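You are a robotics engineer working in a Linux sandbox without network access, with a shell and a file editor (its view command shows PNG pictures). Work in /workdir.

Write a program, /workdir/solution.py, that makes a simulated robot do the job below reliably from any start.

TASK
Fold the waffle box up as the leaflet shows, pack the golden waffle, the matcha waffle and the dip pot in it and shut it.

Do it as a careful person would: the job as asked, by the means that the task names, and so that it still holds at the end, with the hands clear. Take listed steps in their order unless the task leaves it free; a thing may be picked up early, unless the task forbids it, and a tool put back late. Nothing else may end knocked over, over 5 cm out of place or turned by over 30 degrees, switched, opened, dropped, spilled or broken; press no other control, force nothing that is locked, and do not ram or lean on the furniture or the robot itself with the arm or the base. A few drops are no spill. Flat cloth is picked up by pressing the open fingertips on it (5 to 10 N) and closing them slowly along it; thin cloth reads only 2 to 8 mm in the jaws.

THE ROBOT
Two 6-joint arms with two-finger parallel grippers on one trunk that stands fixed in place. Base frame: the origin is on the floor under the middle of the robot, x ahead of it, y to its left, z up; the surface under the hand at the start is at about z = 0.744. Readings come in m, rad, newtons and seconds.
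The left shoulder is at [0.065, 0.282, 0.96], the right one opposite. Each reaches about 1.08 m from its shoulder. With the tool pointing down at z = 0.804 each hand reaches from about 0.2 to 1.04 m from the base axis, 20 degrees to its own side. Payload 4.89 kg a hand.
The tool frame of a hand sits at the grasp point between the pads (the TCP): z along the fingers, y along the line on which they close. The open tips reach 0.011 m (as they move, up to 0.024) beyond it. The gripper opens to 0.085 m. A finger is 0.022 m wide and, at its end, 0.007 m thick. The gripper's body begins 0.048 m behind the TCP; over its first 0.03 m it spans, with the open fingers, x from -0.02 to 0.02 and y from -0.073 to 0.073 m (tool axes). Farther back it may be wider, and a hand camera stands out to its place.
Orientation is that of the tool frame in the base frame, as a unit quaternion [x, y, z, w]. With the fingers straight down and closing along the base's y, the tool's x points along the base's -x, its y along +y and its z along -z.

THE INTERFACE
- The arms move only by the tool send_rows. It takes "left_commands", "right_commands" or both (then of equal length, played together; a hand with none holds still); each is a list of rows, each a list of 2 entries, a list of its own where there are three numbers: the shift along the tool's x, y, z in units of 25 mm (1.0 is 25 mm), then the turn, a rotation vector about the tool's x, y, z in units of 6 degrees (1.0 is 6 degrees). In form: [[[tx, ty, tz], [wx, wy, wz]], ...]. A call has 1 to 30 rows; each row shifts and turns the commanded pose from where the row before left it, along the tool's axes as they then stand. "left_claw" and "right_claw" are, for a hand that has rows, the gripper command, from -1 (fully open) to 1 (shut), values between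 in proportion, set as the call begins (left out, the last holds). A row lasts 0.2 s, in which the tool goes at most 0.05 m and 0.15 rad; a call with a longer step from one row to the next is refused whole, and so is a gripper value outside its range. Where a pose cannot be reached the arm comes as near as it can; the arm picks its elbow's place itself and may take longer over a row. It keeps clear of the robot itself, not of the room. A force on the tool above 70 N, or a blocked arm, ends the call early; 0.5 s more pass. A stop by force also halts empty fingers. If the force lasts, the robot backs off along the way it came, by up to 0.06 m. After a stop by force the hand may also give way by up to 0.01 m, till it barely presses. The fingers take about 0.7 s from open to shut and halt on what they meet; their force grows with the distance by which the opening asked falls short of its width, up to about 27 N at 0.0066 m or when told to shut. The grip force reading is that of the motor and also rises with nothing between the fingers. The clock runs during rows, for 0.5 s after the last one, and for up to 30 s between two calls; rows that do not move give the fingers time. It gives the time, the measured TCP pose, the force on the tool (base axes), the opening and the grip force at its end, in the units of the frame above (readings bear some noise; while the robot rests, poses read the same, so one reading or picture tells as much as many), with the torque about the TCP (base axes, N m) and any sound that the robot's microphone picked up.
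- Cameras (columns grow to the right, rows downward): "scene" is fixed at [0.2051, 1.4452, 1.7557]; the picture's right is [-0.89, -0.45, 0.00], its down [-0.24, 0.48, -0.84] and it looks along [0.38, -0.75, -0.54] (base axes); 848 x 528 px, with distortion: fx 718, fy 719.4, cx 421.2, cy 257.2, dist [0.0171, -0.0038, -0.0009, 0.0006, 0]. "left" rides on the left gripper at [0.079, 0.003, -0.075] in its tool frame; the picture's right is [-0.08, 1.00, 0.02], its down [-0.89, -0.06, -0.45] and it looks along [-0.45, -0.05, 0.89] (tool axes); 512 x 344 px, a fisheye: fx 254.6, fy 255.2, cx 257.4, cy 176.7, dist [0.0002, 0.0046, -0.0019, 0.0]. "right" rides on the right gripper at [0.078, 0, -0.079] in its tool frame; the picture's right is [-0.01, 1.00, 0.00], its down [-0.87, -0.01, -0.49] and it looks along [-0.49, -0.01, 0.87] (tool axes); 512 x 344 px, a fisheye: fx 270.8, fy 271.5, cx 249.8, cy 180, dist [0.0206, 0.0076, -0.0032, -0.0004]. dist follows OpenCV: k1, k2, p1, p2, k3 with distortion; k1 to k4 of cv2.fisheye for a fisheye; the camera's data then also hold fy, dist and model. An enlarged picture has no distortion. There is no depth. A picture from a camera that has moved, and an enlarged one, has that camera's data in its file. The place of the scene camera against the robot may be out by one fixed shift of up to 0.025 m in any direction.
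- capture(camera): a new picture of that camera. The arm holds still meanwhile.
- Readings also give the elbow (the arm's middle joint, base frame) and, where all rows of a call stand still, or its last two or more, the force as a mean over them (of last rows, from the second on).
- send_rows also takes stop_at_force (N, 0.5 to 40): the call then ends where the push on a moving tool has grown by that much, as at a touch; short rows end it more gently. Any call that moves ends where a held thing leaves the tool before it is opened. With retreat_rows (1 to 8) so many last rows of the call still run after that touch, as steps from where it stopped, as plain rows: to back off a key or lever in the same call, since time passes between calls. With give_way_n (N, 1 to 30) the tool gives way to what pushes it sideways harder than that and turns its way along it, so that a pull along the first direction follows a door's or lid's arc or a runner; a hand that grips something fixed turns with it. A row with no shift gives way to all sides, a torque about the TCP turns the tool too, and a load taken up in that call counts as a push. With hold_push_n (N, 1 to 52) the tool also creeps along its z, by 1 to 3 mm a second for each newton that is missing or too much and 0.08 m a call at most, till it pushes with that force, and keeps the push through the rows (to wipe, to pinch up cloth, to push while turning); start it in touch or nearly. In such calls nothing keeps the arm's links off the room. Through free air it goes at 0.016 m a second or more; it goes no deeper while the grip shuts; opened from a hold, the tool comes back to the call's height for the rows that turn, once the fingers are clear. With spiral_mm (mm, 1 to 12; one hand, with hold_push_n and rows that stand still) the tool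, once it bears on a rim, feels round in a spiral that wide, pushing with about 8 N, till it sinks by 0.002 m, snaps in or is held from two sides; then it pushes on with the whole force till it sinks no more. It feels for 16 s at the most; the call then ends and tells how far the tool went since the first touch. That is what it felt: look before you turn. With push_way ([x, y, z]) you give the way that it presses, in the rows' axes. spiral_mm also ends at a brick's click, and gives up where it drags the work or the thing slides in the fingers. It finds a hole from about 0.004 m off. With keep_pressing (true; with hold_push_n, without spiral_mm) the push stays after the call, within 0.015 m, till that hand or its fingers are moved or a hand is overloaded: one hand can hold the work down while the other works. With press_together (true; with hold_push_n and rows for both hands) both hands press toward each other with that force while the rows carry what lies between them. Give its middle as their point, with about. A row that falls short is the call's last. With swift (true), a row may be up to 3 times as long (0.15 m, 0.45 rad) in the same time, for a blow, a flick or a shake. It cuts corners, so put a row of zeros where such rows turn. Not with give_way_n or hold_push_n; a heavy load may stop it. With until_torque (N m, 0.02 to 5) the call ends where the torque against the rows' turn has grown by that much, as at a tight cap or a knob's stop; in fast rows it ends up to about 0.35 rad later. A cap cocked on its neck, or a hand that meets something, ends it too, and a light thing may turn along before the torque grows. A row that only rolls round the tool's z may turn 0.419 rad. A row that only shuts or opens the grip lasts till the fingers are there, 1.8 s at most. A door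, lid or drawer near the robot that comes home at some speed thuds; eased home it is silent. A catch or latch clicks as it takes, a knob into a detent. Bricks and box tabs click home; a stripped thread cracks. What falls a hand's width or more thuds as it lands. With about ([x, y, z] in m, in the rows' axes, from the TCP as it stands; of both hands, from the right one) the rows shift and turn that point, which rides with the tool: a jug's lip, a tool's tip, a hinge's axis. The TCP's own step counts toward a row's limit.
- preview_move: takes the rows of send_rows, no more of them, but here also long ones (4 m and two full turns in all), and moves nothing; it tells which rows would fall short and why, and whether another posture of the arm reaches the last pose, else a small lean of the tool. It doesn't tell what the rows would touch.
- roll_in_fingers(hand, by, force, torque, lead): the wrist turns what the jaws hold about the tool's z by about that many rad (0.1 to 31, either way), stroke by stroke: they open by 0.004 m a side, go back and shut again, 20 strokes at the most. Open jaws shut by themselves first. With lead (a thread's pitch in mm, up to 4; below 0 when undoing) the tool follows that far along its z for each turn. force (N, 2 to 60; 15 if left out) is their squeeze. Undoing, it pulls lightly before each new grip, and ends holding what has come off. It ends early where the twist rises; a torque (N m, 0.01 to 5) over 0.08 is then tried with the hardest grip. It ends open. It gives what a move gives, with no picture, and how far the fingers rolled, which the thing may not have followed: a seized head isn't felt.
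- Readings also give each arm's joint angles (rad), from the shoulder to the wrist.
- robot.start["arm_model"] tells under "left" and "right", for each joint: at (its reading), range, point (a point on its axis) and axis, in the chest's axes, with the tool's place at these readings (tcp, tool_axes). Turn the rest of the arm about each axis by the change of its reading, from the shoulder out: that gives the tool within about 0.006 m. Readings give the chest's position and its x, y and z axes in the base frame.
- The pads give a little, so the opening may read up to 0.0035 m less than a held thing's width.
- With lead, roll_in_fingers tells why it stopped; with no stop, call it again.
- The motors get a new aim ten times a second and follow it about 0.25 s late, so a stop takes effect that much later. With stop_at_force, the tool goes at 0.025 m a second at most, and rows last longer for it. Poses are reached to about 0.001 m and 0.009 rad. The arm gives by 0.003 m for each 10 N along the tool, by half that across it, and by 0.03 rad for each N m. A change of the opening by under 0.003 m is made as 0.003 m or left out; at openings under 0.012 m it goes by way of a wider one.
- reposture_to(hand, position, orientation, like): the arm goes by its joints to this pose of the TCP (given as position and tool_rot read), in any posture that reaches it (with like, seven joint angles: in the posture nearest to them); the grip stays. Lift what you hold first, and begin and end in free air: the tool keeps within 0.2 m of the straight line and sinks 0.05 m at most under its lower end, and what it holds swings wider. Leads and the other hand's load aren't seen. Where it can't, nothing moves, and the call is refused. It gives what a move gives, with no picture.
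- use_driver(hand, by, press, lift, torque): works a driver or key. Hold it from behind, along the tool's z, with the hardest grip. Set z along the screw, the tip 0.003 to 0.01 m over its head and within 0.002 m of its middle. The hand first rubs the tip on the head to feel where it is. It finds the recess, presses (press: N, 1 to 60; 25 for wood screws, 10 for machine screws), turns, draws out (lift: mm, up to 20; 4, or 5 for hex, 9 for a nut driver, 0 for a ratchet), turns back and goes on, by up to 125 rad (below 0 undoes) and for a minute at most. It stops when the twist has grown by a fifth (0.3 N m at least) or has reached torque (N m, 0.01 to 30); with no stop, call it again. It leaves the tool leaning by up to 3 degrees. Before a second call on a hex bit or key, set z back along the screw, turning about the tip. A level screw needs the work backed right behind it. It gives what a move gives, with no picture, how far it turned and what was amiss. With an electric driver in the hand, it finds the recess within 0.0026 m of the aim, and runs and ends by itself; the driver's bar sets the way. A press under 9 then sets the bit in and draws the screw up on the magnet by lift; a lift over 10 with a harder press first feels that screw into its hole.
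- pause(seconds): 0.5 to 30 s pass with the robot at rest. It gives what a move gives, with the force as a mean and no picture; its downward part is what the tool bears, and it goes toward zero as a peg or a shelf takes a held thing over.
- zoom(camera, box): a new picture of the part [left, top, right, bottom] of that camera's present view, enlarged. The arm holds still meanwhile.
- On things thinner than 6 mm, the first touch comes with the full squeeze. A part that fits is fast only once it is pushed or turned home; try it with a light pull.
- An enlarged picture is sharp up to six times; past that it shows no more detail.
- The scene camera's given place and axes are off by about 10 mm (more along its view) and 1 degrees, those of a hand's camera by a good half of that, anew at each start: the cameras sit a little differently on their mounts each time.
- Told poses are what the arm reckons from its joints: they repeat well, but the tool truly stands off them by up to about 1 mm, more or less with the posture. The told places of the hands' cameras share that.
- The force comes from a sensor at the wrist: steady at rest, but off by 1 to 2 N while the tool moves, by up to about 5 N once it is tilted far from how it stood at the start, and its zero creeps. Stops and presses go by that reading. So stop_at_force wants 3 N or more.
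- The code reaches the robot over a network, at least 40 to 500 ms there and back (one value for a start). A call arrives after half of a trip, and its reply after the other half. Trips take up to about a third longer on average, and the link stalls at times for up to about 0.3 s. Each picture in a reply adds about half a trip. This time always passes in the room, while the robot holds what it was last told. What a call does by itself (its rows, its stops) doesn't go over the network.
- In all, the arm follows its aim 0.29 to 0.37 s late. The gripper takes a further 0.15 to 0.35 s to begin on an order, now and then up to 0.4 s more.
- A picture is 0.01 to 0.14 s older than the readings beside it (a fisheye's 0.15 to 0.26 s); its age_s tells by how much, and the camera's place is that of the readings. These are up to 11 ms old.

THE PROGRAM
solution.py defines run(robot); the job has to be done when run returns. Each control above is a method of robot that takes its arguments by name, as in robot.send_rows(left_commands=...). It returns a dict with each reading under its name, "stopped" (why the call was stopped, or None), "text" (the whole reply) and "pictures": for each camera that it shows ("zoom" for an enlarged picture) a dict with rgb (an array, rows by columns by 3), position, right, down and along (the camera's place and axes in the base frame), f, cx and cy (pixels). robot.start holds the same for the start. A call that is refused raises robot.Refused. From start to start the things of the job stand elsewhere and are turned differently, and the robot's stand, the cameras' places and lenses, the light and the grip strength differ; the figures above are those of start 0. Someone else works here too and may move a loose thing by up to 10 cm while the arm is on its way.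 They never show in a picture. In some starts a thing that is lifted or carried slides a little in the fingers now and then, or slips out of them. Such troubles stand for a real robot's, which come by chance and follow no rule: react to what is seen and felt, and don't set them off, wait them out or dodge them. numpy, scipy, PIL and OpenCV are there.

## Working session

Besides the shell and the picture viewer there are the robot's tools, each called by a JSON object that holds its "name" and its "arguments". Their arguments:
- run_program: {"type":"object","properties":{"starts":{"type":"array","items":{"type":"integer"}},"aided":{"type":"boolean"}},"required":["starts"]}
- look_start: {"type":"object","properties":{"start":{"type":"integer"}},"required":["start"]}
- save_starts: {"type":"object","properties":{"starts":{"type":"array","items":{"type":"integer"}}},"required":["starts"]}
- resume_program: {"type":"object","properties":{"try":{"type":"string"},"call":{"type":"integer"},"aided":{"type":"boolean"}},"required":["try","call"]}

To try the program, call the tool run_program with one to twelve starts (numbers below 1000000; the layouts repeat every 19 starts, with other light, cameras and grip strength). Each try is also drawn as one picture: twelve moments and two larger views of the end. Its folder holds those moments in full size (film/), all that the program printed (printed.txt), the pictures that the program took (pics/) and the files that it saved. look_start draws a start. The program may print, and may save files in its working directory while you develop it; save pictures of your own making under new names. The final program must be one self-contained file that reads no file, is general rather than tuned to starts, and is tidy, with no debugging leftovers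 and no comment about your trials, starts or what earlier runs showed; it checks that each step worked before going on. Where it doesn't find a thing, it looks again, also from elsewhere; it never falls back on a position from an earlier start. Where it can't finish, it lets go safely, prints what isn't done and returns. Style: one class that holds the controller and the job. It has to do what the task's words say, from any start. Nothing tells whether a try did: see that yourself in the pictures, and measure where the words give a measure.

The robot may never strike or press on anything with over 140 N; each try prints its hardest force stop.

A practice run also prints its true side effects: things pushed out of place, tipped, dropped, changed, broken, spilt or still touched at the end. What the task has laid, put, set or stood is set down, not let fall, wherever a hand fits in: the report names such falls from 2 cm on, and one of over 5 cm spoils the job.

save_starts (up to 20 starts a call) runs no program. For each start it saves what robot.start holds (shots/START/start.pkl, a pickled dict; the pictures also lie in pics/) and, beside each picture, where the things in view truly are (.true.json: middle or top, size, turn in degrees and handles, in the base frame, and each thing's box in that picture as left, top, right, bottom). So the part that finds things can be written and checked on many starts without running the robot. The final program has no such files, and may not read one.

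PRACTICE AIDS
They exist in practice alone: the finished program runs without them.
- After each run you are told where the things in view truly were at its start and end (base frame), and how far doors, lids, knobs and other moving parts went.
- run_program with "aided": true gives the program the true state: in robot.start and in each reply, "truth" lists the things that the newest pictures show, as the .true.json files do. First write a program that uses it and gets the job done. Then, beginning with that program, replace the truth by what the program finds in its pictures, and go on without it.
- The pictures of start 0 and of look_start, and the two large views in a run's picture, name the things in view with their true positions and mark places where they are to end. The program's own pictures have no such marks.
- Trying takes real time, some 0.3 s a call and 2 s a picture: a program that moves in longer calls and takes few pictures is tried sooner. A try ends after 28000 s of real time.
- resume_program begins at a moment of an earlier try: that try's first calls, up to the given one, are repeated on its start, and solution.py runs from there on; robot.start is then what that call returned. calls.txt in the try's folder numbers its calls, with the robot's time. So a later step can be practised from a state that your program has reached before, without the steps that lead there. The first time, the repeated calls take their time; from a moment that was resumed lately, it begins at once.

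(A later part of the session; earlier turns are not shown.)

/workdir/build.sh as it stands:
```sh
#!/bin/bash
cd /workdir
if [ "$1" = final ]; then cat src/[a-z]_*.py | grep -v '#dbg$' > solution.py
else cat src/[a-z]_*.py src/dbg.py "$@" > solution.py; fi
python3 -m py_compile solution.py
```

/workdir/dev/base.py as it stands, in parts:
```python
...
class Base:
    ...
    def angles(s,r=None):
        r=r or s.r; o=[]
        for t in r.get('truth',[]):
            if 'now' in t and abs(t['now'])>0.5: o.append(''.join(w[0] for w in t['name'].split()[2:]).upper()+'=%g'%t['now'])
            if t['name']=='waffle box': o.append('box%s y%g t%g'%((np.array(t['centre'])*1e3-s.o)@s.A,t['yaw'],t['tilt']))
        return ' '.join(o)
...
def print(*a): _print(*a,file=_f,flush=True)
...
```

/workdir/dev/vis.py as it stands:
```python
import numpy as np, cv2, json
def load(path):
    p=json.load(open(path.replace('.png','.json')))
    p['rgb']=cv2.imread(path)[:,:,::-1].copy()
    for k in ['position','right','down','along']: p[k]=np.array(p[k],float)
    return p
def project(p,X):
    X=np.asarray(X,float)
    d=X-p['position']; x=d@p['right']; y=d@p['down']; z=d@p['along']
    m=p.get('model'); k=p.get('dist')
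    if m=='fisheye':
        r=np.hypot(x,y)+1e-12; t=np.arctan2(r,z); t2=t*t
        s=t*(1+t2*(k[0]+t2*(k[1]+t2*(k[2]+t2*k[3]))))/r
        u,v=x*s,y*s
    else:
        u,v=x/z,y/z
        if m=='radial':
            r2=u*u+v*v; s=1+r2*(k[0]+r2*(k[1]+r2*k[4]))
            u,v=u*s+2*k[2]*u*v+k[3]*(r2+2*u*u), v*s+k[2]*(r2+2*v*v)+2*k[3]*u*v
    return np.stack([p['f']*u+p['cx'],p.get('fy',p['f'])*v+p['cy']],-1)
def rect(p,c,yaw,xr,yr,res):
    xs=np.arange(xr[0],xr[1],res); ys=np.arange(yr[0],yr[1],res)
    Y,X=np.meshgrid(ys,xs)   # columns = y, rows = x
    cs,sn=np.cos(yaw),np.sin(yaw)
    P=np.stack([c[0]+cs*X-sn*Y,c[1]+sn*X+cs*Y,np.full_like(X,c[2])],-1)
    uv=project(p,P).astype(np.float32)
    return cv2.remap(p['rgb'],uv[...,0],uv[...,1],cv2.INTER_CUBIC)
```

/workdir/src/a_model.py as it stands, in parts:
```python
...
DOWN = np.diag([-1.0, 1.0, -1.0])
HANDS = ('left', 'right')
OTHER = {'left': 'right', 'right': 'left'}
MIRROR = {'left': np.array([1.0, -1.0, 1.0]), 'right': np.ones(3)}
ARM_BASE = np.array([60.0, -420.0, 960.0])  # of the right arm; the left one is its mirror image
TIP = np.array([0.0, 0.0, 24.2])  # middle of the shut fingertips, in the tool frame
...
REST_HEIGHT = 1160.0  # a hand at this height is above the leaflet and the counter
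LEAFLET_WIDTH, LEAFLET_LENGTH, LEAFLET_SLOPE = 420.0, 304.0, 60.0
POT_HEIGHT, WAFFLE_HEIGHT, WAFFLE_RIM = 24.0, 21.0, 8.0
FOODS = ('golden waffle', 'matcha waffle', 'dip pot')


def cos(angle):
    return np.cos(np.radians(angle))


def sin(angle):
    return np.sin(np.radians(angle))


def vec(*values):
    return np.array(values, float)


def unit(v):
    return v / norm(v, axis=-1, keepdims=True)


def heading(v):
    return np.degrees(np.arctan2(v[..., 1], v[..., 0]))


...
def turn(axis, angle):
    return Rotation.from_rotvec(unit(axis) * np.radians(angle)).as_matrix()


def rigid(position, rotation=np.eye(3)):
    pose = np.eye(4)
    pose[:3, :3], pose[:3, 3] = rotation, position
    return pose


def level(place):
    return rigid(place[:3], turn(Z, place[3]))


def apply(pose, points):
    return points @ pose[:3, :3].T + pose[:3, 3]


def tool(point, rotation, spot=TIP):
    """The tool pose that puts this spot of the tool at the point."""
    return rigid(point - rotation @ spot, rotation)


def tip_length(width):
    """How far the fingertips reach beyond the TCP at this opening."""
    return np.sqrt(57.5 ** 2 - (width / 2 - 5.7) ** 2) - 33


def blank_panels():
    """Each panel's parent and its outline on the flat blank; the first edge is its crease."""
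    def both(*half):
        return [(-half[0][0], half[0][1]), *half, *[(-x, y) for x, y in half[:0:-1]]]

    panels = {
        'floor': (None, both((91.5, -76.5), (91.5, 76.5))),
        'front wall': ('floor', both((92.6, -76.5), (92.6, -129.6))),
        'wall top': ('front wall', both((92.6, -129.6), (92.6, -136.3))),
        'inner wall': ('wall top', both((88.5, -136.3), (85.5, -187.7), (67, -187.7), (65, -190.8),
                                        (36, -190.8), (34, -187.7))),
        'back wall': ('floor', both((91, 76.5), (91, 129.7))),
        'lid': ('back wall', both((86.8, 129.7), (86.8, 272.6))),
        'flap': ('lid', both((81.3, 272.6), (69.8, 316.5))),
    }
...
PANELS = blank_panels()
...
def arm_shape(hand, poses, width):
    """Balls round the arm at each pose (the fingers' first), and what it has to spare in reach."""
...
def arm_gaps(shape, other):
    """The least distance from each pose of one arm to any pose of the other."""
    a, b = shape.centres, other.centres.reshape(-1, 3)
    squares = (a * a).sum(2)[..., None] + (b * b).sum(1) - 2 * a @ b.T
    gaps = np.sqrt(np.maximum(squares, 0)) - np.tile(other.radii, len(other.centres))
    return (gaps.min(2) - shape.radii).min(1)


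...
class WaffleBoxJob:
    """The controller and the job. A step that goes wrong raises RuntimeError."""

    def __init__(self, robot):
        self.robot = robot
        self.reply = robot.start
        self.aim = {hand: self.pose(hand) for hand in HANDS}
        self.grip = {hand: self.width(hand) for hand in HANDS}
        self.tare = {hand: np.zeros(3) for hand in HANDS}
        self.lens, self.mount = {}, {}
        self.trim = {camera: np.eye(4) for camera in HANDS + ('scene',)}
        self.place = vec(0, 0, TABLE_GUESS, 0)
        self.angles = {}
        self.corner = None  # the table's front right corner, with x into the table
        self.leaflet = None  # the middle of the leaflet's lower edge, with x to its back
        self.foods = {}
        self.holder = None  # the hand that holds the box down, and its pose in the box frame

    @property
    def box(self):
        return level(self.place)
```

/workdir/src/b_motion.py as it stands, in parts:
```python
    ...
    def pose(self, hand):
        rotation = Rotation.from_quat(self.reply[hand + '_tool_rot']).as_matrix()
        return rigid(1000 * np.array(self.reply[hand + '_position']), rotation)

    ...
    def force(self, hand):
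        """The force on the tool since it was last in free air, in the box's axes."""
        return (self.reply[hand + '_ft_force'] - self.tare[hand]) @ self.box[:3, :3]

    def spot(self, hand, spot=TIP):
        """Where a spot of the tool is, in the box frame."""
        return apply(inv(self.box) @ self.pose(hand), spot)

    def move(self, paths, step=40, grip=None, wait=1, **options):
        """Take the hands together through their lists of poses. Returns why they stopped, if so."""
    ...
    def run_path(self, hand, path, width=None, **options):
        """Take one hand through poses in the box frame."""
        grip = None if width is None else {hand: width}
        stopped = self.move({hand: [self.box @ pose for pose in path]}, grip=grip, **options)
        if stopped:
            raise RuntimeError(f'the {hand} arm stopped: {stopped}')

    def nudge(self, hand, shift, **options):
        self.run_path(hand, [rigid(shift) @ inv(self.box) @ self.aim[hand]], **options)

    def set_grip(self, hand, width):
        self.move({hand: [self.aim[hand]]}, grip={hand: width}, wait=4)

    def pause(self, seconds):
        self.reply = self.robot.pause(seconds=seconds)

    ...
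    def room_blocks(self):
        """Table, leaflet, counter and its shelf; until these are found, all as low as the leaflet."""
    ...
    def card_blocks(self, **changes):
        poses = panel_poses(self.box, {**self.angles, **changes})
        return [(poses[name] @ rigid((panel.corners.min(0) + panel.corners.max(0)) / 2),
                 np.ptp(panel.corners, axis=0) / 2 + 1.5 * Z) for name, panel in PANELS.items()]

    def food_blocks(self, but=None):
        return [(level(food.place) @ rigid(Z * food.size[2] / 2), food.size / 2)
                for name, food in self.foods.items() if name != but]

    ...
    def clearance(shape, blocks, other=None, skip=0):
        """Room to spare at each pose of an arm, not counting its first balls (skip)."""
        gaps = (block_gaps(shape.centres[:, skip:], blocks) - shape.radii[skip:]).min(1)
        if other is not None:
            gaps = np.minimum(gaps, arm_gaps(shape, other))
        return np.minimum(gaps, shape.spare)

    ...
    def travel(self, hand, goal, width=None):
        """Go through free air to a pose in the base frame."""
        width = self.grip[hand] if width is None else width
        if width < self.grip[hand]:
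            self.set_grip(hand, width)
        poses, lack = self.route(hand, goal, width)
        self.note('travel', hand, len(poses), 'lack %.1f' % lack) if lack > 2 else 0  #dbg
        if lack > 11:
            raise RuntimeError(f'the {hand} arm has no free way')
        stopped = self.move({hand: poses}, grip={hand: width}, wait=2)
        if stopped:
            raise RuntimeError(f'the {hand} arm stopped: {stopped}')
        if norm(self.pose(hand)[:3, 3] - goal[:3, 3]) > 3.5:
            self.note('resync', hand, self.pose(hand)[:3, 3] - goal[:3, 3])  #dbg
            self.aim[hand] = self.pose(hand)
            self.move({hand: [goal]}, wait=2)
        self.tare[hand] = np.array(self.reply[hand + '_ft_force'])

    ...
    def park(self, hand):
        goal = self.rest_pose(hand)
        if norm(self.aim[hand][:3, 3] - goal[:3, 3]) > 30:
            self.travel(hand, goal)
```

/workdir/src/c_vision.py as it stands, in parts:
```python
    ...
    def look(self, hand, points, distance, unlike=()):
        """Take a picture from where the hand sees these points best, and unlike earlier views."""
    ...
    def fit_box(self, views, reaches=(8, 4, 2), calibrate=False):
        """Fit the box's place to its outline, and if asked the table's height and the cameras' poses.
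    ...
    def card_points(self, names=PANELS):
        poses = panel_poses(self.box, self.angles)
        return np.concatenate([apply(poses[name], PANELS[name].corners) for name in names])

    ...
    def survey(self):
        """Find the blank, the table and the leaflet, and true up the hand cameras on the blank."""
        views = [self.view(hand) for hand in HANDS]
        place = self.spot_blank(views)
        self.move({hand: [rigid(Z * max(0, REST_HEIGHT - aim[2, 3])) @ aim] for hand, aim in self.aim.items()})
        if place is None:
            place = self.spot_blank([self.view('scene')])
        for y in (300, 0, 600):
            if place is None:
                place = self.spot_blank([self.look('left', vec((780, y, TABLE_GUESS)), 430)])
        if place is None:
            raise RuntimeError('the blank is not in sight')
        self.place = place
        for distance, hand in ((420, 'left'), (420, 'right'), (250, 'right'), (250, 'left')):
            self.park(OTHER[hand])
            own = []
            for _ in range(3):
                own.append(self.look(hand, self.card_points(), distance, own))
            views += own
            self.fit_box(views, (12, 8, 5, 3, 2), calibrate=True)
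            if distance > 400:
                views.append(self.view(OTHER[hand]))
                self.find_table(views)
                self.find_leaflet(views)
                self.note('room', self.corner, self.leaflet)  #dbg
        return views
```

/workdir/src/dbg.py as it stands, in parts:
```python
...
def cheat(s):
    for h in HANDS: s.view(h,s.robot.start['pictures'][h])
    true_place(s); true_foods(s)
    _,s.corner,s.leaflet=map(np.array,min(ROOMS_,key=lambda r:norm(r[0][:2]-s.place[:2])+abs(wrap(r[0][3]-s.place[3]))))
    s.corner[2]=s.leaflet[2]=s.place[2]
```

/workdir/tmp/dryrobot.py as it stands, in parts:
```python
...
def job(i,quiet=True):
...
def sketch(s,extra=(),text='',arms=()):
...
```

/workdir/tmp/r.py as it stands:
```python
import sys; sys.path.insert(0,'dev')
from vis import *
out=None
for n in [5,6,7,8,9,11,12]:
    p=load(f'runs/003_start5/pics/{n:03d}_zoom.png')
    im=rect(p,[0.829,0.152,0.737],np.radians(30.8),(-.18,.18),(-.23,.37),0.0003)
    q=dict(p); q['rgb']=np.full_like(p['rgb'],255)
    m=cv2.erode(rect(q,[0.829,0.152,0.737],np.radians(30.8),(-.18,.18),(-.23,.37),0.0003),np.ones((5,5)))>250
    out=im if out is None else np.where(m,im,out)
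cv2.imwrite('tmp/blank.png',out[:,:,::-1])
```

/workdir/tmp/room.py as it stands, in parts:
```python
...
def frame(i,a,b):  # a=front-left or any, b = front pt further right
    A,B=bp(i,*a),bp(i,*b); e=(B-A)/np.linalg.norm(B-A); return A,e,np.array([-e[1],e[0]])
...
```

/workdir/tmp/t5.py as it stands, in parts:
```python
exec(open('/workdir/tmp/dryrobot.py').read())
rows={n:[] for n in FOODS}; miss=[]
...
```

View /workdir/start0/pics/000_scene.png

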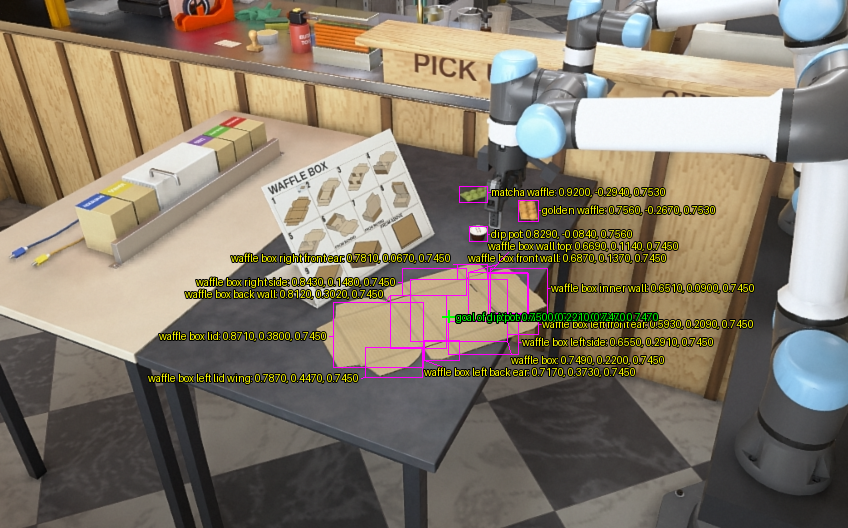

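```bash
cd /workdir && cat dev/e3.py; echo ------; cat dev/r.py; echo -----; ls runs | sort -V | tr '\n' ' '; nproc
```

```text
L,R='left','right'
RF=turn('z',-90)@DOWN; RFR=turn('z',90)@DOWN
def run(robot):
    s=Job(robot); s.truthframe()
    RH=turn('x',40)@RFR
    s.go({R:[s.W((0,-30,90),RH)],L:[s.W((-160,50,90),RF)]},grip={L:40,R:0})
    s.press(R,(0,-30),RH)
    for sx in (-1,1):
        arc=s.fold(L,(sx*91.5,40),(sx,0),52,105,RF)
        def stroke(top,dwell=0):
            up=[120,135,148,160,168,top]
            s.go({L:[arc(a,42) for a in [105]+up+[top]*dwell+[160,140,120,100,80,65]]},wait=2); s.log('stroke %g %d'%(top,dwell),L,s.off)
        stroke(176 if sx<0 else 182)
        s.r=robot.pause(seconds=10); s.log('later',L,s.off)
        for dw in (0,0,3): stroke(176 if sx<0 else 182,dw)
        for a in (75,62,50,38):
            p,Rr=arc(90,42); u=s.A@V(sx,0,0); t=np.radians(a)
            q=p+u*(45+3+42*np.cos(t))+V(0,0,42*np.sin(t)-42)
            s.go({L:[(p+u*40,Rr),(q,Rr)]},step=10,wait=1); s.log('out%d'%a,L,s.off)
            if sx>0: robot.pause(seconds=10)
            s.go({L:[(p+u*40,Rr),(p+u*25,Rr)]},step=10,wait=1); s.log('  rest',L,s.off)
        s.nudge(L,(0,0,50))
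------
def run(robot):
    s=Job(robot); s.truthframe(); w=75
    RH=turn('x',45)@RFR
    e=lambda a:V(0,np.cos(np.radians(a)),np.sin(np.radians(a)))
    def D(l,q,r=28): return s.on(V(0,76.2,54.7)+142.9*e(90+l)+r*e(90+l+q)+1.5*e(l+q),e(l+q),RH)
    def S(l,b=12,bw=90):
        f=np.radians(90-l); t=np.degrees(f+np.arcsin(b*np.cos(f)/w))
        T=turn('x',bw-90); H=V(0,76.5,1.5)
        return s.W(H+T@(V(0,78.3,56.2-b)-H),T@turn('x',-t)@DOWN,(0,w/2,tiplen(w)))
    s.go({L:[s.W((0,90,130),turn('x',-45)@RF),s.W((0,170,130),turn('x',-50)@RF),s.W((0,220,130),turn('x',-50)@RF)]},wait=1); s.log('away',L)
    s.go({L:[s.W((0,220,110),turn('x',-55)@DOWN)]},grip={L:w},wait=2); s.log('open',L)
    s.shot((0,50,60),200)
    s.truthframe()
    def U(b,l,t,r=70): return s.W(V(0,76.5,1.5)+53.2*e(b)+r*e(b+l)+1.5*e(b+l-90),turn('x',-t)@DOWN,(0,-w/2-7,tiplen(w)))
    s.go({L:[U(45,15,62),U(60,25,60),U(80,30,58)]},wait=1); s.log('u',L)
    s.go({L:[S(45),S(55)]},wait=1); s.log('s55',L)
    s.shot((0,0,60),160)
    s.nudge(R,(0,0,12),wait=2); s.cmd[R]=s.meas(R); s.log('rup',R)
    s.go({R:[s.W((0,-120,72),RH),s.W((0,-120,125),RH)]}); s.log('round',R)
    s.truthframe()
    s.go({L:[S(68)]},wait=1); s.log('b',L)
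    s.shot((0,0,60),160)
    s.truthframe()
    s.go({R:[D(68,q) for q in (40,55,70,90,108)],L:[S(68)]},wait=1); s.log('tuck',R); s.log('',L)
    s.go({R:[D(l,108) for l in (72,76)],L:[S(l) for l in (72,76)]},wait=1); s.log('in',R); s.log('in',L)
    s.go({R:[s.W((0,-100,75),RH),s.W((0,-170,170),RH)]},wait=1); s.log('back',R)
    s.go({L:[S(l) for l in (80,85,90)]},wait=1); s.log('dn',L)
    s.go({L:[S(94)]},wait=1); s.log('dn',L)
    s.r=robot.pause(seconds=20); s.log('held',L)
    for d in [(0,3,5),(0,3,5),(0,60,130)]:
        s.nudge(L,d,wait=1); s.log('up',L)
    s.nudge(R,(-150,0,0))
    for i in range(3): s.r=robot.pause(seconds=10); s.log('free',L)
    s.shot((0,0,60),160)
-----
002_start0 003_start5 004_start11 005_start11 006_start11 007_start11 008_start2 008_start6 008_start16 008_start30 009_start2 009_start6 009_start16 009_start30 010_start2 010_start11 011_start9 012_start9 013_start9 014_start9 015_start9 016_start9 017_start9 018_start9 019_start9 019_start28 020_start9 021_start9 022_start9 023_start9 024_start9 025_start9 026_start9 027_start9 028_start9 029_start9 030_start9 031_start9 032_start9 033_start9 034_start9 035_start9 036_start9 037_start9 038_start9 039_start9 040_start1 040_start3 040_start7 040_start13 040_start17 040_start18 041_start8 043_start20 043_start21 043_start26 043_start37 044_start20 044_start26 044_start37 045_start4 045_start6 046_start25 2
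```

```bash
cd /workdir && python3 - <<'E'
import re
p='src/a_model.py'; t=open(p).read()
t=t.replace("""FOODS = ('golden waffle', 'matcha waffle', 'dip pot')
""","""FOODS = ('golden waffle', 'matcha waffle', 'dip pot')
FLOOR_SPOTS = list(product((-25, 0, 25), (-35, 0, 35)))  # where a finger may hold the box down
LID_SPOTS = list(product((-25, 0, 25), (160, 185, 210)))
LEANS = (0, -12, 12, -25, 25)
""")
t=t.replace("'floor': (None, both((91.5, -76.5), (91.5, 76.5))),","'floor': (None, both((91.5, 76.5), (91.5, -76.5))),")
t=t.replace('''def blank_panels():''','''def fingertip(point, normal, rotation):
    """The pose in which the shut fingers just touch a face with this normal, over the point."""
    return tool(point + normal * (abs(normal @ rotation[:, :2]) @ (11, 7)), rotation)


def working_spot(way, width):
    """The lowest point of the shut fingers' middle, or of the outer pad when they are open."""
    return np.r_[np.clip(-20 * way.grip[2, :2], -1, 1) * (11, 7), tip_length(width)] + way.grip[0] * width / 2


def stroke(way, rows, width=0):
    """Tool poses for rows of (distance outside a crease, height, outward tilt of the hand)."""
    return [way.frame @ tool(vec(out, 0, up), turn(Y, tilt) @ way.grip, working_spot(way, width))
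            for out, up, tilt in rows]


def chain(*links):
    """(distance outside a crease, height) at the end of links of (length, angle) from it."""
    return sum((length * vec(cos(angle), sin(angle)) for length, angle in links), vec(0, 1.5))


def blank_panels():''')
t=t.replace("self.holder = None  # the hand that holds the box down, and its pose in the box frame","self.holder = None  # the hand that holds the box down, and the spots that it stands among")
t+='''
    @property
    def far(self):
        """1 if the box's x axis points away from the robot, with the lid on the left; else -1."""
        return np.sign(self.box[:2, 0] @ self.place[:2])
'''
open(p,'w').write(t)
p='src/b_motion.py'; t=open(p).read()
t=t.replace("""        if norm(self.pose(hand)[:3, 3] - goal[:3, 3]) > 3.5:
""","""        miss = self.pose(hand) - goal
        if norm(miss[:3, 3]) > 1.5 or norm(miss[:3, :3]) > 0.018:
""").replace("self.note('resync', hand, self.pose(hand)[:3, 3] - goal[:3, 3])","self.note('resync', hand, miss[:3, 3], '%.3f' % norm(miss[:3, :3]))")
t=t.replace("""        self.move({hand: [self.aim[hand]]}, grip={hand: width}, wait=4)
""","""        for _ in range(3):
            if not self.move({hand: [self.aim[hand]]}, grip={hand: width}, wait=4):
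                return
""")
open(p,'w').write(t)
E
cat > src/d_plan.py <<'E'

    # ------------------------------------------------------------------ sharing out the work

    @staticmethod
    def strokes(name, rows, width, rolls=(90, -90), shifts=(0,), hands=HANDS):
        """The ways in which a hand can make a stroke across this panel's crease."""
        crease = level(np.r_[PANELS[name].hinge[:2], 0, heading(PANELS[name].out)])
        ways = [SimpleNamespace(hand=hand, frame=crease @ rigid(shift * Y), width=width, cost=abs(lean) / 3,
                                grip=turn(X, lean) @ turn(Z, roll) @ DOWN)
                for hand, roll, lean, shift in product(hands, rolls, LEANS, shifts)]
        for way in ways:
            way.poses = stroke(way, rows, width)
        return ways

    def room_for(self, shape, card, skip):
        """Room at each pose of an arm whose first balls (skip) may touch the card; 25 is plenty."""
        table, *room = self.room_blocks()
        gaps = [self.clearance(shape, room), self.clearance(shape, self.food_blocks()) + 10,
                self.clearance(shape, [table], skip=6) + 15, self.clearance(shape, card, skip=skip) + 15]
        return np.minimum(np.min(gaps, 0), 25)

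    def rank(self, ways):
        """The ways, the best first."""
        card = self.card_blocks()
        for way in ways:
            way.shape = arm_shape(way.hand, self.box @ np.array(way.poses), way.width)
            way.room = self.room_for(way.shape, card, 12).min()
        return sorted(ways, key=lambda way: way.cost - way.room)

    def team_up(self, ways, spots, **folded):
        """Choose a way, and hold the box down with the other hand, clear of it and of the folded card."""
        holds = [fingertip(vec(x, y, 3), Z, turn(Z, bearing) @ turn(Y, tilt) @ turn(Z, roll) @ DOWN)
                 for (x, y), bearing, tilt, roll in product(spots, range(0, 360, 30), (20, 30, 40, 50), (0, 180))]
        card = self.card_blocks() + self.card_blocks(**folded)
        ways, best = self.rank(ways), (-np.inf,)
        for hand in HANDS:
            poses = np.array([inv(self.box) @ self.pose(hand)] + holds)
            shape = arm_shape(hand, self.box @ poses, 0)
            room = self.room_for(shape, card, 6)
            costs = norm(poses[:, :2, 3] + TIP[2] * poses[:, :2, 2] - np.mean(spots, 0), axis=1) / 30
            costs += 4 * (1 + poses[:, 2, 2])
            costs[0] = -5 if self.holder == (hand, spots) else np.inf
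            for way in ways:
                hopeful = np.flatnonzero(np.minimum(room, way.room) - costs - way.cost > max(best[0], -15))
                if way.hand != hand and len(hopeful):
                    gaps = arm_gaps(SimpleNamespace(centres=shape.centres[hopeful], radii=shape.radii), way.shape)
                    gaps = np.minimum(np.minimum(gaps, room[hopeful]), way.room)
                    scores = gaps - costs[hopeful] - way.cost - 20 * (gaps < 8)
                    if scores.max() > best[0]:
                        best = scores.max(), gaps[scores.argmax()], way, hopeful[scores.argmax()]
        if len(best) == 1 or best[1] < 0:
            raise RuntimeError('the two hands have no room for it')
        _, gap, way, k = best
        self.note('team %s room %.0f cost %.0f hold %d' % (way.hand, gap, way.cost, k))  #dbg
        if k:
            self.let_go()
            self.park(way.hand)
            self.press(OTHER[way.hand], holds[k - 1])
            self.holder = OTHER[way.hand], spots
            self.find_held_box(way.hand)
        return way

    def find_held_box(self, hand):
        before = self.card_points(['floor'])
        self.inspect(hand)
        if abs(self.card_points(['floor']) - before)[:, :2].max() > 20:
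            self.let_go()
            raise RuntimeError('the box has moved')

    def press(self, hand, pose, force=40):
        """Come down on card that the shut fingers touch in this pose, and push straight down."""
        self.travel(hand, self.box @ rigid(65 * Z) @ pose, 0)
        self.run_path(hand, [rigid(8 * Z) @ pose], stop_at_force=6)
        outward = unit((self.aim[hand][:3, 3] - ARM_BASE * MIRROR[hand]) * (1, 1, 0)) @ self.box[:3, :3]
        self.run_path(hand, [pose, rigid(-force / 2.2 * (Z + 0.18 * outward)) @ pose], step=4)
        for _ in range(2):
            self.nudge(hand, (self.force(hand) - force * Z) * (0.3, 0.3, 0.4))
        self.log('press', hand)  #dbg
        if self.force(hand)[2] < force / 2:
            raise RuntimeError(f'the {hand} hand finds nothing to press on')

    def lift_off(self, hand, height=80):
        """Ease a hand's push and raise it."""
        self.move({hand: [rigid(self.pose(hand)[:3, 3] + 3 * Z, self.aim[hand][:3, :3])]}, step=8, wait=0)
        self.nudge(hand, height * Z)

    def let_go(self):
        if self.holder:
            hand = self.holder[0]
            self.park(OTHER[hand])
            self.holder = None
            self.lift_off(hand)

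    def best_place(self):
        """Where on the table both hands reach the blank best. Points are complex numbers here."""
        def flat(points):
            return points[..., 0] + 1j * points[..., 1]

        def gaps(places, points):
            local = (flat(points) - flat(places)[:, None]) / np.exp(1j * np.radians(places[:, 3:]))
            x, y = (np.clip(part, -349, 349) for part in (local.real, local.imag))
            return (to_card[np.int32(y + 350), np.int32(x + 350)] + abs(local - x - 1j * y)).min(1)

        def excess(amount, scale):
            return (np.maximum(amount / scale, 0) ** 2).reshape(len(places), -1).sum(1)

        bare = ~np.any([panel.mask for panel in PANELS.values()], 0)
        to_card = cv2.distanceTransform(np.uint8(bare), cv2.DIST_L2, 5)
        shifts = vec(*product(range(-240, 241, 12), range(-300, 301, 12), [0], range(-60, 61, 5)))
        places = self.place + shifts
        middle, spin = flat(places)[:, None], np.exp(1j * np.radians(places[:, 3:]))
        corner, into_table = flat(self.corner), np.exp(1j * np.radians(self.corner[3]))
        cost = norm(shifts * (1, 1, 0, 3), axis=1) / 200 + 2 * shifts.any(1)
        work = vec((140, 215), (150, 60), (0, 320)), vec((150, -60), (0, -190), (0, 100))
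        facing = 0
        for hand, points in zip(HANDS[::int(self.far)], work):
            base, points = flat(ARM_BASE * MIRROR[hand]), middle + spin * flat(points * (self.far, 1))
            cost += excess(abs(points - base) - 860, 30)
            cost += excess(430 - ((points - corner) / into_table).imag, 40)
            facing += (middle - base) / abs(middle - base)
        cost += excess(abs(np.angle(spin * self.far / facing, deg=True)), 15)
        borne = (middle + spin * flat(np.r_[PANELS['floor'].corners, [200 * Y]]) - corner) / into_table
        cost += excess((15, 15, 15, 15, 45) - borne.real, 4) + excess(borne.imag - 1080, 10)
        outline = vec(*product((-0.5, 0, 0.5), (-0.5, 0.5), [0]))
        things = [apply(level(self.leaflet), np.outer(np.linspace(-0.5, 0.5, 12), LEAFLET_WIDTH * Y))]
        things += [apply(level(food.place), outline * food.size) for food in self.foods.values()]
        for points, wanted in zip(things, (60, 45, 45, 45)):
            cost += excess(wanted - gaps(places, points), 8)
            least = min(12, gaps(self.place[None], points)[0] - 2)
            for share in (0.15, 0.35, 0.55, 0.75, 1):
                cost += 1e3 * (gaps(self.place + share * shifts, points) < least)
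        self.note('best place', shifts[cost.argmin()], 'cost %.1f was %.1f' % (cost.min(), cost[~shifts.any(1)][0]))  #dbg
        return places[cost.argmin()]
E
cat > src/e_fold.py <<'E'

    # ------------------------------------------------------------------ folding

    def sweep(self, way, rows, width=0, **options):
        self.run_path(way.hand, stroke(way, rows, width), **options)
        self.trace(way, width)  #dbg

    def enter(self, way, row, width=0):
        """Come to the first row of a stroke through free air."""
        self.travel(way.hand, self.box @ stroke(way, [row], width)[0], width)

    def reached(self, way, width=0):
        """(distance outside the crease, height) of the working spot."""
        return apply(inv(way.frame), self.spot(way.hand, working_spot(way, width)))[::2]

    def load(self, way):
        """(outward, upward) force on the working hand."""
        return (self.force(way.hand) @ way.frame[:3, :3])[::2]

    def feel_edge(self, way, distance):
        """Set the outer pad against the card's edge, this far outside the crease, and true up the way."""
        self.enter(way, (distance + 7, 70, 6), way.width)
        self.sweep(way, [(distance + 7, 8, 6)], way.width, stop_at_force=6)
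        self.sweep(way, [(distance + 7, -1.7, 6), (distance - 4, -1.7, 6)], way.width, step=3, wait=2)
        if self.load(way)[0] < 4:
            self.sweep(way, [(distance - 7, -1.7, 6)], way.width, step=3, wait=2)
        if self.load(way)[0] < 4:
            raise RuntimeError("the pad doesn't feel the card's edge")
        way.frame = way.frame @ rigid((self.reached(way, way.width)[0] - distance) * X)

    def fold_up(self, name, spots, top=None, seconds=0):
        """Lift a flat panel by its edge and fold it over; press it on to the top angle to set the crease."""
        panel = PANELS[name]
        outs, alongs = ((panel.corners - panel.hinge) @ turn(Z, heading(panel.out))).T[:2]
        depth, ends = outs.max(), alongs[outs > outs.max() - 1]

        def lifting(angle):
            radius = depth - np.interp(angle, (80, 105), (4.5, 10))
            return *chain((radius, angle), (1.5, angle - 90), (np.interp(angle, (0, 90), (0.8, 1.3)), -90)), 6

        def creasing(angle):
            return *chain((depth - 10 - 7 * cos(angle), angle), (1.5, angle - 90), (7, 0), (1.3, -90)), 0

        def pressed_to():
            out, up = self.reached(way)
            return heading(vec(out - 7, up - 0.2)) + 2

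        rows = [(depth + 7, 70, 6), (depth + 7, 0, 6), lifting(60), lifting(120), (-20, 22, 0)]
        ways = self.strokes(name, rows, 45, shifts=ends.mean() + np.ptp(ends) * vec(0, -0.27, 0.27))
        way = self.team_up(ways, spots, **{name: top or 120})
        if self.angles.get(name, 0) < 30:
            self.feel_edge(way, depth)
            self.sweep(way, map(lifting, range(0, 21, 5)), 45, wait=2)
            self.sweep(way, map(lifting, np.linspace(30, 120, 13)), 45, wait=2)
            self.sweep(way, [*((*chain((depth - 8, angle)), 6) for angle in range(105, 44, -15)), (depth, 75, 6)], 45)
            self.angles[name] = 62
        if top:
            self.enter(way, (depth + 12, 75, 0))
            self.sweep(way, [(depth + 12, 20, 0), *map(creasing, np.linspace(60, top, 9))], wait=2)
            aim = top
            for _ in range(4):
                if pressed_to() < top - 1.5:
                    aim += min(top - pressed_to(), 5)
                    self.sweep(way, [creasing(aim)])
            for share in (0.15, 0.25, 0.6):
                self.pause(share * seconds)
                self.note('pressed to %.1f' % pressed_to())  #dbg
                if pressed_to() > top + 0.7:
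                    aim += top - pressed_to()
                    self.sweep(way, [creasing(aim)], wait=0)
            self.sweep(way, [*map(creasing, np.linspace(top, 80, 6)), (25, 85, 0)])
            self.angles[name] = 88
        self.check(way.hand, name)

    def slide_blank(self, side):
        """Take the blank by a side that stands, and slide it to where both hands reach it."""
        start, goal = self.place.copy(), self.best_place()
        if norm(goal - start) == 0:
            return
        self.let_go()
        moves = [inv(self.box) @ level(place) for place in np.linspace(start, goal, 8)]
        ways = self.strokes(side, [(1, 85, 0), (1, 28, 0)], 0, shifts=(0, -40, 40))
        for way in ways:
            way.poses += [moves[-1] @ pose for pose in way.poses]
        way = self.rank(ways)[0]
        self.note('slide %s room %.0f cost %.0f' % (way.hand, way.room, way.cost))  #dbg
        self.park(OTHER[way.hand])
        self.find_held_box(way.hand)
        self.travel(way.hand, self.box @ way.poses[0], 40)
        self.run_path(way.hand, [way.poses[1]], stop_at_force=5)
        self.set_grip(way.hand, 0)
        self.run_path(way.hand, [move @ way.poses[1] for move in moves], step=12)
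        self.place += goal - start
        self.set_grip(way.hand, 40)
        self.nudge(way.hand, 60 * Z)
        self.inspect(way.hand)
        if norm((self.place - goal) * (1, 1, 0, 3)) > 40:
            raise RuntimeError("the blank didn't follow the hand")

    def fold_ear(self, name):
        """Swing an ear of a standing side round into the box, far enough for it to stay across."""
        sx, sy = np.sign(PANELS[name].hinge[:2])

        def pushing(way, angle, gap=0, height=None):
            along, normal = vec(-sx * sin(angle), sy * cos(angle), 0), vec(sx * cos(angle), sy * sin(angle), 0)
            to_arm = apply(inv(self.box), ARM_BASE * MIRROR[way.hand])
            rotation = (turn(np.cross(Z, to_arm), np.interp(angle, (0, 120), (way.lean, way.late_lean)))
                        @ turn(np.cross(Z, normal), 15) @ turn(Z, way.roll) @ DOWN)
            point = vec(sx * 91.5, sy * 73.3, height or np.interp(angle, (0, 90), (15, 25)))
            return fingertip(point + 45 * along + (1.5 + gap) * normal, normal, rotation)

        ways = [SimpleNamespace(hand=hand, roll=roll, lean=lean, late_lean=late_lean, width=0,
                                cost=lean / 5 + late_lean / 3 + abs(cos(roll)))
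                for hand, roll, (lean, late_lean) in product(HANDS, range(0, 360, 45),
                                                             ((0, 0), (15, 0), (15, 12), (25, 12)))]
        for way in ways:
            way.poses = [pushing(way, -30, 12, 85), pushing(way, -30, 12), *(pushing(way, a) for a in (20, 60, 105, 148))]
        way = self.team_up(ways, FLOOR_SPOTS, **{name: 148})
        self.travel(way.hand, self.box @ way.poses[0], 0)
        self.run_path(way.hand, [way.poses[1]], stop_at_force=6)
        self.run_path(way.hand, [pushing(way, angle) for angle in range(-30, 91, 15)], stop_at_force=15)
        self.log('ear 90', way.hand)  #dbg
        self.run_path(way.hand, [pushing(way, angle) for angle in np.linspace(100, 148, 5)])
        self.pause(6)
        self.log('ear top', way.hand)  #dbg
        self.run_path(way.hand, [*(pushing(way, angle) for angle in (130, 110, 90, 70)), pushing(way, 70, 0, 85)])
        self.angles[name] = 85
        self.check(way.hand, name)

    def scoop(self, name, distance, rows, **folded):
        """Get a pad under the far edge of the panels beyond this wall's crease. Returns the way."""
        under = [(distance - inward, up, tilt) for inward, up, tilt in (
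            (3.7, 4.6, 14), (4.7, 10.6, 24), (6.7, 17.6, 36), (9.7, 23.6, 48), (15.7, 27.6, 55), (27.7, 30.6, 55))]
        ways = self.strokes(name, [(distance + 7, 70, 6), (distance + 7, 0, 6), *under[2::2], *rows], 45)
        way = self.team_up(ways, FLOOR_SPOTS, **folded)
        self.feel_edge(way, distance)
        self.sweep(way, under, 45)
        return way

    def lift_front(self):
        """Raise the front wall so far that a finger can get under it."""
        rows = [(*chain((53.1, wall), (6.7, wall + 15), (33, wall + 29), (1.5, wall - 61)), 55)
                for wall in (25, 45, 60, 72)]
        away = [(53, 55, 55), (88, 45, 55), (128, 45, 55), (135, 100, 50)]
        way = self.scoop('front wall', 111.2, rows[-1:] + away[2:], **{'front wall': 72, 'inner wall': 30})
        self.sweep(way, rows, 45)
        self.sweep(way, away, 45)
        self.angles.update({'front wall': 33, 'wall top': 3, 'inner wall': 3})
        self.check(way.hand, 'front wall')

    def roll_front(self):
        """Stand the front wall up, roll it over the ears and push its tabs into their slots."""
        over = [(135, 110, 50), (135, 45, 50), (96.5, 36, 50)]
        for wall, bend, tilt in ((33, 18, 50), (50, 24, 42), (62, 32, 34), (70, 42, 26), (76, 57, 18), (81, 75, 10),
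                                 (84, 92, 4)):
            over.append((*chain((53.1, wall), (6.7, wall + 0.45 * bend), (45, wall + bend), (1.5, wall + bend - 90),
                                (11, -tilt)), tilt))
        down = [(-34.8, 57.4, 4), (-35.5, 49.9, 4), (-33.4, 43, 4), (-30.2, 36.3, 4), (-25.1, 31, 4),
                (-20.8, 27.3, 4), (-17.4, 27.1, -3)]
        home = [(-11.4, 27.1), (-8.4, 25.1), (-2.4, 19.1), (-0.4, 16.1), (0.6, 13.1), (0.6, 4.1)]
        ways = self.strokes('front wall', over[::2] + down[1::5] + [(-10, 8, -3)], 0, rolls=(0, 180))
        way = self.team_up(ways, FLOOR_SPOTS, **{'front wall': 88, 'wall top': 50, 'inner wall': 60})
        self.enter(way, over[0])
        self.sweep(way, over[1:], step=20)
        self.sweep(way, down, step=5)
        for extra in (0, 3, 6):
            self.sweep(way, [(out + extra, up, -3) for out, up in home[:-1]], step=2)
            self.sweep(way, [(out + extra, up, -3) for out, up in home[-1:]], step=2)
            self.sweep(way, [(-12, 14, -3), (-23, 20, -3)], step=3, wait=2)
            if self.load(way)[0] > -3:
                break
        else:
            self.sweep(way, down[::-1] + over[::-1], step=10)
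            self.angles.update({'front wall': 50, 'wall top': 40, 'inner wall': 55})
            raise RuntimeError("the tabs don't go into their slots")
        self.angles.update({'front wall': 90, 'wall top': 80, 'inner wall': 100})
        self.sweep(way, [(-32, 25, -3), (-32, 90, 0)])
        self.press(way.hand, stroke(way, [(-3.5, 56.5, 0)])[0])
        self.lift_off(way.hand, 50)
        self.check(way.hand, 'front wall')

    def fold_back_wall(self):
        """Stand the back wall up by the lid's far edge, then lay the lid down to fold its wings."""
        def forking(wall):
            flap = min(1.8 * wall, 120)
            return *chain((53.2, wall), (142.9, 1.6 * wall), (26, flap), (7.5, flap - 90)), 90 - np.clip(flap, 35, 100)

        rows = [forking(wall) for wall in (*range(8, 90, 4), 90)]
        way = self.scoop('back wall', 240, rows[4::4], **{'back wall': 90, 'lid': 54, 'flap': -24})
        self.run_path(way.hand, stroke(way, rows[:1], 15), 15, step=3)
        for k in range(0, len(rows), 4):  #dbg
            self.sweep(way, rows[k:k + 4], 15, step=15)  #dbg
        self.sweep(way, rows[-1:], 15, step=15)
        self.sweep(way, rows[::-1] + [forking(4)], 15, step=15)
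        self.pause(3)
        self.sweep(way, [(255, 14, 55), (275, 40, 50), (275, 140, 40)], 15)
        self.angles.update({'back wall': 22, 'lid': 15})
        self.check(way.hand, 'back wall')
E
cat >> src/dbg.py <<'E'
def _trace(s, way, w):
    s.note(' sw', way.hand[0], s.reached(way, w), 'F', s.load(way), s.true_angles())
def truth_angles(s, r=None):
    out = {}
    for t in (r or s.reply).get('truth', []):
        if 'now' in t: out[t['name'][11:].replace('lid wing', 'wing').replace('lid flap', 'flap')] = t['now']
    return out
def _inspect(s, hand):
    v = s.look(hand, s.card_points(), 250)
    if s.holder and s.holder[1] == LID_SPOTS: s.angles.update({'floor': 13, 'back wall': 13, 'lid': 0})
    s.fit_box([v], (12, 8, 4, 2))
def _check(s, hand, name):
    s.inspect(hand); a = truth_angles(s); s.note('CHECK', name, a.get(name), s.true_angles())
    if abs(a[name] - s.angles[name]) > 20: raise RuntimeError('check failed')
for _k, _v in dict(trace=_trace, inspect=_inspect, check=_check).items():
    if not hasattr(WaffleBoxJob, _k): setattr(WaffleBoxJob, _k, _v)
E
cat > dev/x5.py <<'E'
def steps(s):
    near, far = HANDS[::int(s.far)]
    yield s.fold_up, near + ' side', FLOOR_SPOTS, 150, 12
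    yield s.slide_blank, near + ' side'
    yield s.fold_up, far + ' side', FLOOR_SPOTS, 150, 12
    for end in (' back ear', ' front ear'):
        for side in (far, near): yield s.fold_ear, side + end
    yield s.lift_front,
    yield s.roll_front,
    yield s.fold_back_wall,
    yield s.fold_up, near + ' wing', LID_SPOTS, 157, 6
    yield s.fold_up, far + ' wing', LID_SPOTS, 157, 6
    yield s.fold_up, 'flap', LID_SPOTS
def trial(s):
    cheat(s)
    s.move({hand: [rigid(Z * max(0, REST_HEIGHT - aim[2, 3])) @ aim] for hand, aim in s.aim.items()})
    for f, *a in steps(s):
        s.note('STEP', f.__name__, a[:1]); f(*a)
E
./build.sh dev/x5.py; python3 -c "
import json
for t in json.load(open('shots/0/pics/000_scene.true.json'))['things']: print(t['name'], list(t.keys()) if 'front wall' in t['name'] else '')"
```

```text
waffle box 
golden waffle 
waffle box inside 
matcha waffle 
dip pot 
waffle box left side 
waffle box left front ear 
waffle box left back ear 
waffle box front wall ['name', 'centre', 'moves', 'axis', 'pivot', 'now', 'shut_open', 'box']
waffle box back wall 
waffle box wall top 
waffle box inner wall 
waffle box left lid wing 
waffle box lid 
waffle box right side 
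waffle box right front ear 
```

```bash
cd /workdir && cat > tmp/t6.py <<'E'
exec(open('/workdir/tmp/dryrobot.py').read())
J=WaffleBoxJob
J.force=lambda s,h: 40*Z
J.load=lambda s,w: vec(5,0)
J.fit_box=lambda s,*a,**k: 1
J.check=lambda s,h,n: s.inspect(h)
J.trace=J.log=lambda *a:0
ims=[]
for i in map(int,sys.argv[1:]):
    s=job(i); out=[]; t0=time.time()
    s.note=lambda *a: out.append(' '.join(map(str,a)))
    s.move({hand: [rigid(Z * max(0, REST_HEIGHT - aim[2, 3])) @ aim] for hand, aim in s.aim.items()})
    p0=s.place.copy()
    for f,*a in steps(s):
        out.append('|'+(''.join(w[0] for w in a[0].split()) if a else f.__name__[:7]))
        try: f(*a)
        except RuntimeError as e: out.append('FAIL '+str(e))
    txt=' '.join(out).replace('team ','').replace(' room ',':').replace(' cost ','/').replace('left','L').replace('right','R').replace(' hold 0','')
    import re; print(i,'%.0fs sim %.0f'%(time.time()-t0,s.reply['time_s']),re.sub(' hold \d+','*',txt),flush=True)
    p1=s.place; s.place=p0; ims.append(sketch(s,[p1],str(i)))
    cv2.imwrite('sk%d.png'%i,ims[-1])
E
timeout 550 python3 tmp/t6.py 9 0 2>&1 | tail -20
```

```text
/workdir/tmp/t6.py:19: SyntaxWarning: invalid escape sequence '\d'
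  import re; print(i,'%.0fs sim %.0f'%(time.time()-t0,s.reply['time_s']),re.sub(' hold \d+','*',txt),flush=True)
9 11s sim 623 |ls R:25/0* pressed to 150.2 pressed to 150.2 pressed to 150.2 |ls best place [ 36. -48.   0.   5.]/62.2 was 87.0 slide L:25/0 |rs L:25/0* pressed to 150.2 pressed to 150.2 pressed to 150.2 |rbe L:25/0* |lbe L:25/0 |rfe L:23/3* |lfe R:25/7* |lift_fr R:4/8 |roll_fr FAIL the two hands have no:for it |fold_ba L:13/0* |lw L:11/4* pressed to 156.9 pressed to 156.9 pressed to 156.9 |rw L:25/0* pressed to 156.9 pressed to 156.9 pressed to 156.9 |f L:25/0
0 13s sim 741 |ls L:25/0* pressed to 150.2 pressed to 150.2 pressed to 150.2 |ls best place [-24. -72.   0.  30.]/24.5 was 68.7 slide L:25/0 |rs L:25/0* pressed to 150.2 pressed to 150.2 pressed to 150.2 |rbe L:25/3* |lbe L:25/0 |rfe L:22/3* |lfe R:25/0* |lift_fr R:25/0* |roll_fr R:25/0* |fold_ba L:9/0* |lw L:14/4* pressed to 156.9 pressed to 156.9 pressed to 156.9 |rw L:25/0* pressed to 156.9 pressed to 156.9 pressed to 156.9 |f L:25/0*
```

```bash
cd /workdir && sed -i "s/re.sub(' hold/re.sub(r' hold/; s/s.note=lambda \*a: out.append(' '.join(map(str,a)))/s.note=lambda *a: a[0].startswith('pressed') or out.append(' '.join(map(str,a)))/" tmp/t6.py && export OMP_NUM_THREADS=1 && (timeout 550 python3 tmp/t6.py 1 2 3 4 5 6 7 8 > tmp/o1.txt 2>&1 & timeout 550 python3 tmp/t6.py 10 11 12 13 14 15 16 17 18 > tmp/o2.txt 2>&1; wait; cat tmp/o1.txt tmp/o2.txt | sed 's/:25\/0//g; s/  */ /g') && python3 -c "
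import cv2,numpy as np
ims=[cv2.imread('tmp/sk%d.png'%i) for i in range(19)]; ims.append(ims[0]*0)
cv2.imwrite('tmp/m0.png',np.vstack([np.hstack(ims[k:k+4]) for k in range(0,20,4)]))"
```

```text
1 14s sim 741 |rs L* |rs best place [-144. 60. 0. 5.]/4.4 was 66.6 slide L |ls L* |lbe R:25/3* |rbe R |lfe L:25/3* |rfe L* |lift_fr L* |roll_fr L* |fold_ba R:3/8* |rw R:14/4* |lw R* |f R:24/0
2 11s sim 722 |ls R* |ls best place [-60. -24. 0. 25.]/40.3 was 66.9 slide L |rs L* |rbe L* |lbe L |rfe L:22/7* |lfe R* |lift_fr R:17/8* |roll_fr R:16/8* |fold_ba L:9/0* |lw L:14/4* |rw L* |f L
3 15s sim 757 |ls L* |ls best place [-48. 180. 0. 25.]/5.9 was 97.6 slide L |rs R:22/4* |rbe L:25/3* |lbe L |rfe R:25/3* |lfe R* |lift_fr R* |roll_fr R:25/4* |fold_ba L:9/0* |lw L:14/4* |rw L* |f L:24/0
4 14s sim 709 |rs R* |rs best place [-72. 36. 0. -10.]/3.8 was 18.9 slide L |ls L* |lbe R:25/3* |rbe R |lfe L:25/3* |rfe L* |lift_fr L* |roll_fr L* |fold_ba R:9/8* |rw R:14/4* |lw R* |f R:24/0
5 14s sim 621 |ls L* |ls best place [-120. -84. 0. -30.]/6.0 was 98.6 slide L |rs L* |rbe L:17/1 |lbe L* |rfe R:25/3* |lfe R* |lift_fr R:2/8 |roll_fr FAIL the two hands have no:for it |fold_ba L:13/0* |lw L:14/4* |rw L* |f L:24/0
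6 14s sim 756 |ls L* |ls best place [-36. -12. 0. 0.]/7.0 was 21.8 slide L |rs R:25/8* |rbe L:25/3* |lbe L |rfe R:25/3* |lfe R* |lift_fr R:25/4* |roll_fr R:25/4* |fold_ba L:9/0* |lw L:14/4* |rw L* |f L:24/0
7 14s sim 720 |ls L:22/0* |ls best place [-60. -24. 0. -15.]/88.4 was 197.3 slide L |rs L* |rbe L* |lbe L* |rfe L:23/0* |lfe R:25/7* |lift_fr L:5/8* |roll_fr L:3/8* |fold_ba L:9/0* |lw L:11/4* |rw L* |f L
8 11s sim 652 |rs L* |rs best place [ -36. -108. 0. 10.]/14.3 was 37.0 slide L |ls R:25/8* |lbe R:23/9 |rbe R* |lfe L:25/3* |rfe L* |lift_fr L* |roll_fr L* |fold_ba FAIL the two hands have no:for it |rw R* |lw R* |f R
10 13s sim 646 |rs L* |rs best place [-84. 12. 0. 20.]/4.9 was 28.9 slide L |ls R:25/4* |lbe R:25/3* |rbe R |lfe L:25/3* |rfe L* |lift_fr L* |roll_fr L* |fold_ba FAIL the two hands have no:for it |rw R* |lw R* |f R:24/0
11 12s sim 745 |ls R* |ls best place [-96. -12. 0. 0.]/18.7 was 59.0 slide L |rs L* |rbe L* |lbe L |rfe L:23/0* |lfe R* |lift_fr R:21/0* |roll_fr R:25/4* |fold_ba L:9/0* |lw L:14/4* |rw L* |f L:24/0
12 14s sim 724 |rs L* |rs best place [-48. 84. 0. 15.]/6.7 was 47.9 slide L |ls R:20/0* |lbe R:25/3* |rbe R |lfe L:21/4* |rfe L* |lift_fr L* |roll_fr L* |fold_ba R:9/0* |rw R:14/4* |lw R* |f R:24/0
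13 13s sim 737 |rs L* |rs best place [-72. 48. 0. 15.]/18.0 was 67.0 slide L |ls R:25/8* |lbe R:20/3 |rbe R* |lfe L:25/10* |rfe L* |lift_fr L* |roll_fr L* |fold_ba R:9/4* |rw R:14/4* |lw R* |f R:24/0
14 13s sim 566 |ls R* |ls best place [ -24. -132. 0. -25.]/8.1 was 53.4 slide L |rs L* |rbe L:25/3* |lbe L |rfe R:25/9* |lfe R* |lift_fr FAIL the two hands have no:for it |roll_fr FAIL the two hands have no:for it |fold_ba L:14/0* |lw L:14/4* |rw L* |f L:24/0
15 11s sim 560 |rs L* |rs best place [-36. -72. 0. 10.]/24.3 was 38.4 slide L |ls FAIL the two hands have no:for it |lbe R:25/10* |rbe R:23/0 |lfe L:25/3* |rfe L* |lift_fr L* |roll_fr L* |fold_ba FAIL the two hands have no:for it |rw R* |lw R* |f R
16 13s sim 588 |ls R* |ls best place [-36. 24. 0. 0.]/4.0 was 12.9 slide L |rs L:25/4* |rbe L:25/3* |lbe L |rfe R:25/3* |lfe R* |lift_fr R:2/8 |roll_fr FAIL the two hands have no:for it |fold_ba L:13/0* |lw L:14/4* |rw L* |f L:24/0
17 11s sim 704 |ls L:19/0* |ls best place [-120. -48. 0. -20.]/68.9 was 278.5 slide L |rs L* |rbe L* |lbe L |rfe L:22/0* |lfe R:25/7* |lift_fr R:16/4 |roll_fr R:17/8 |fold_ba L:9/0* |lw L:11/4* |rw L:22/0* |f L:22/0*
18 11s sim 626 |ls L:15/4* |ls best place [-180. -12. 0. -40.]/113.4 was 378.5 slide L |rs L* |rbe L* |lbe FAIL the two hands have no:for it |rfe L:23/0* |lfe R:17/8* |lift_fr L:17/0* |roll_fr L:17/0* |fold_ba L:9/0* |lw FAIL the two hands have no:for it |rw L:12/4* |f L*
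```

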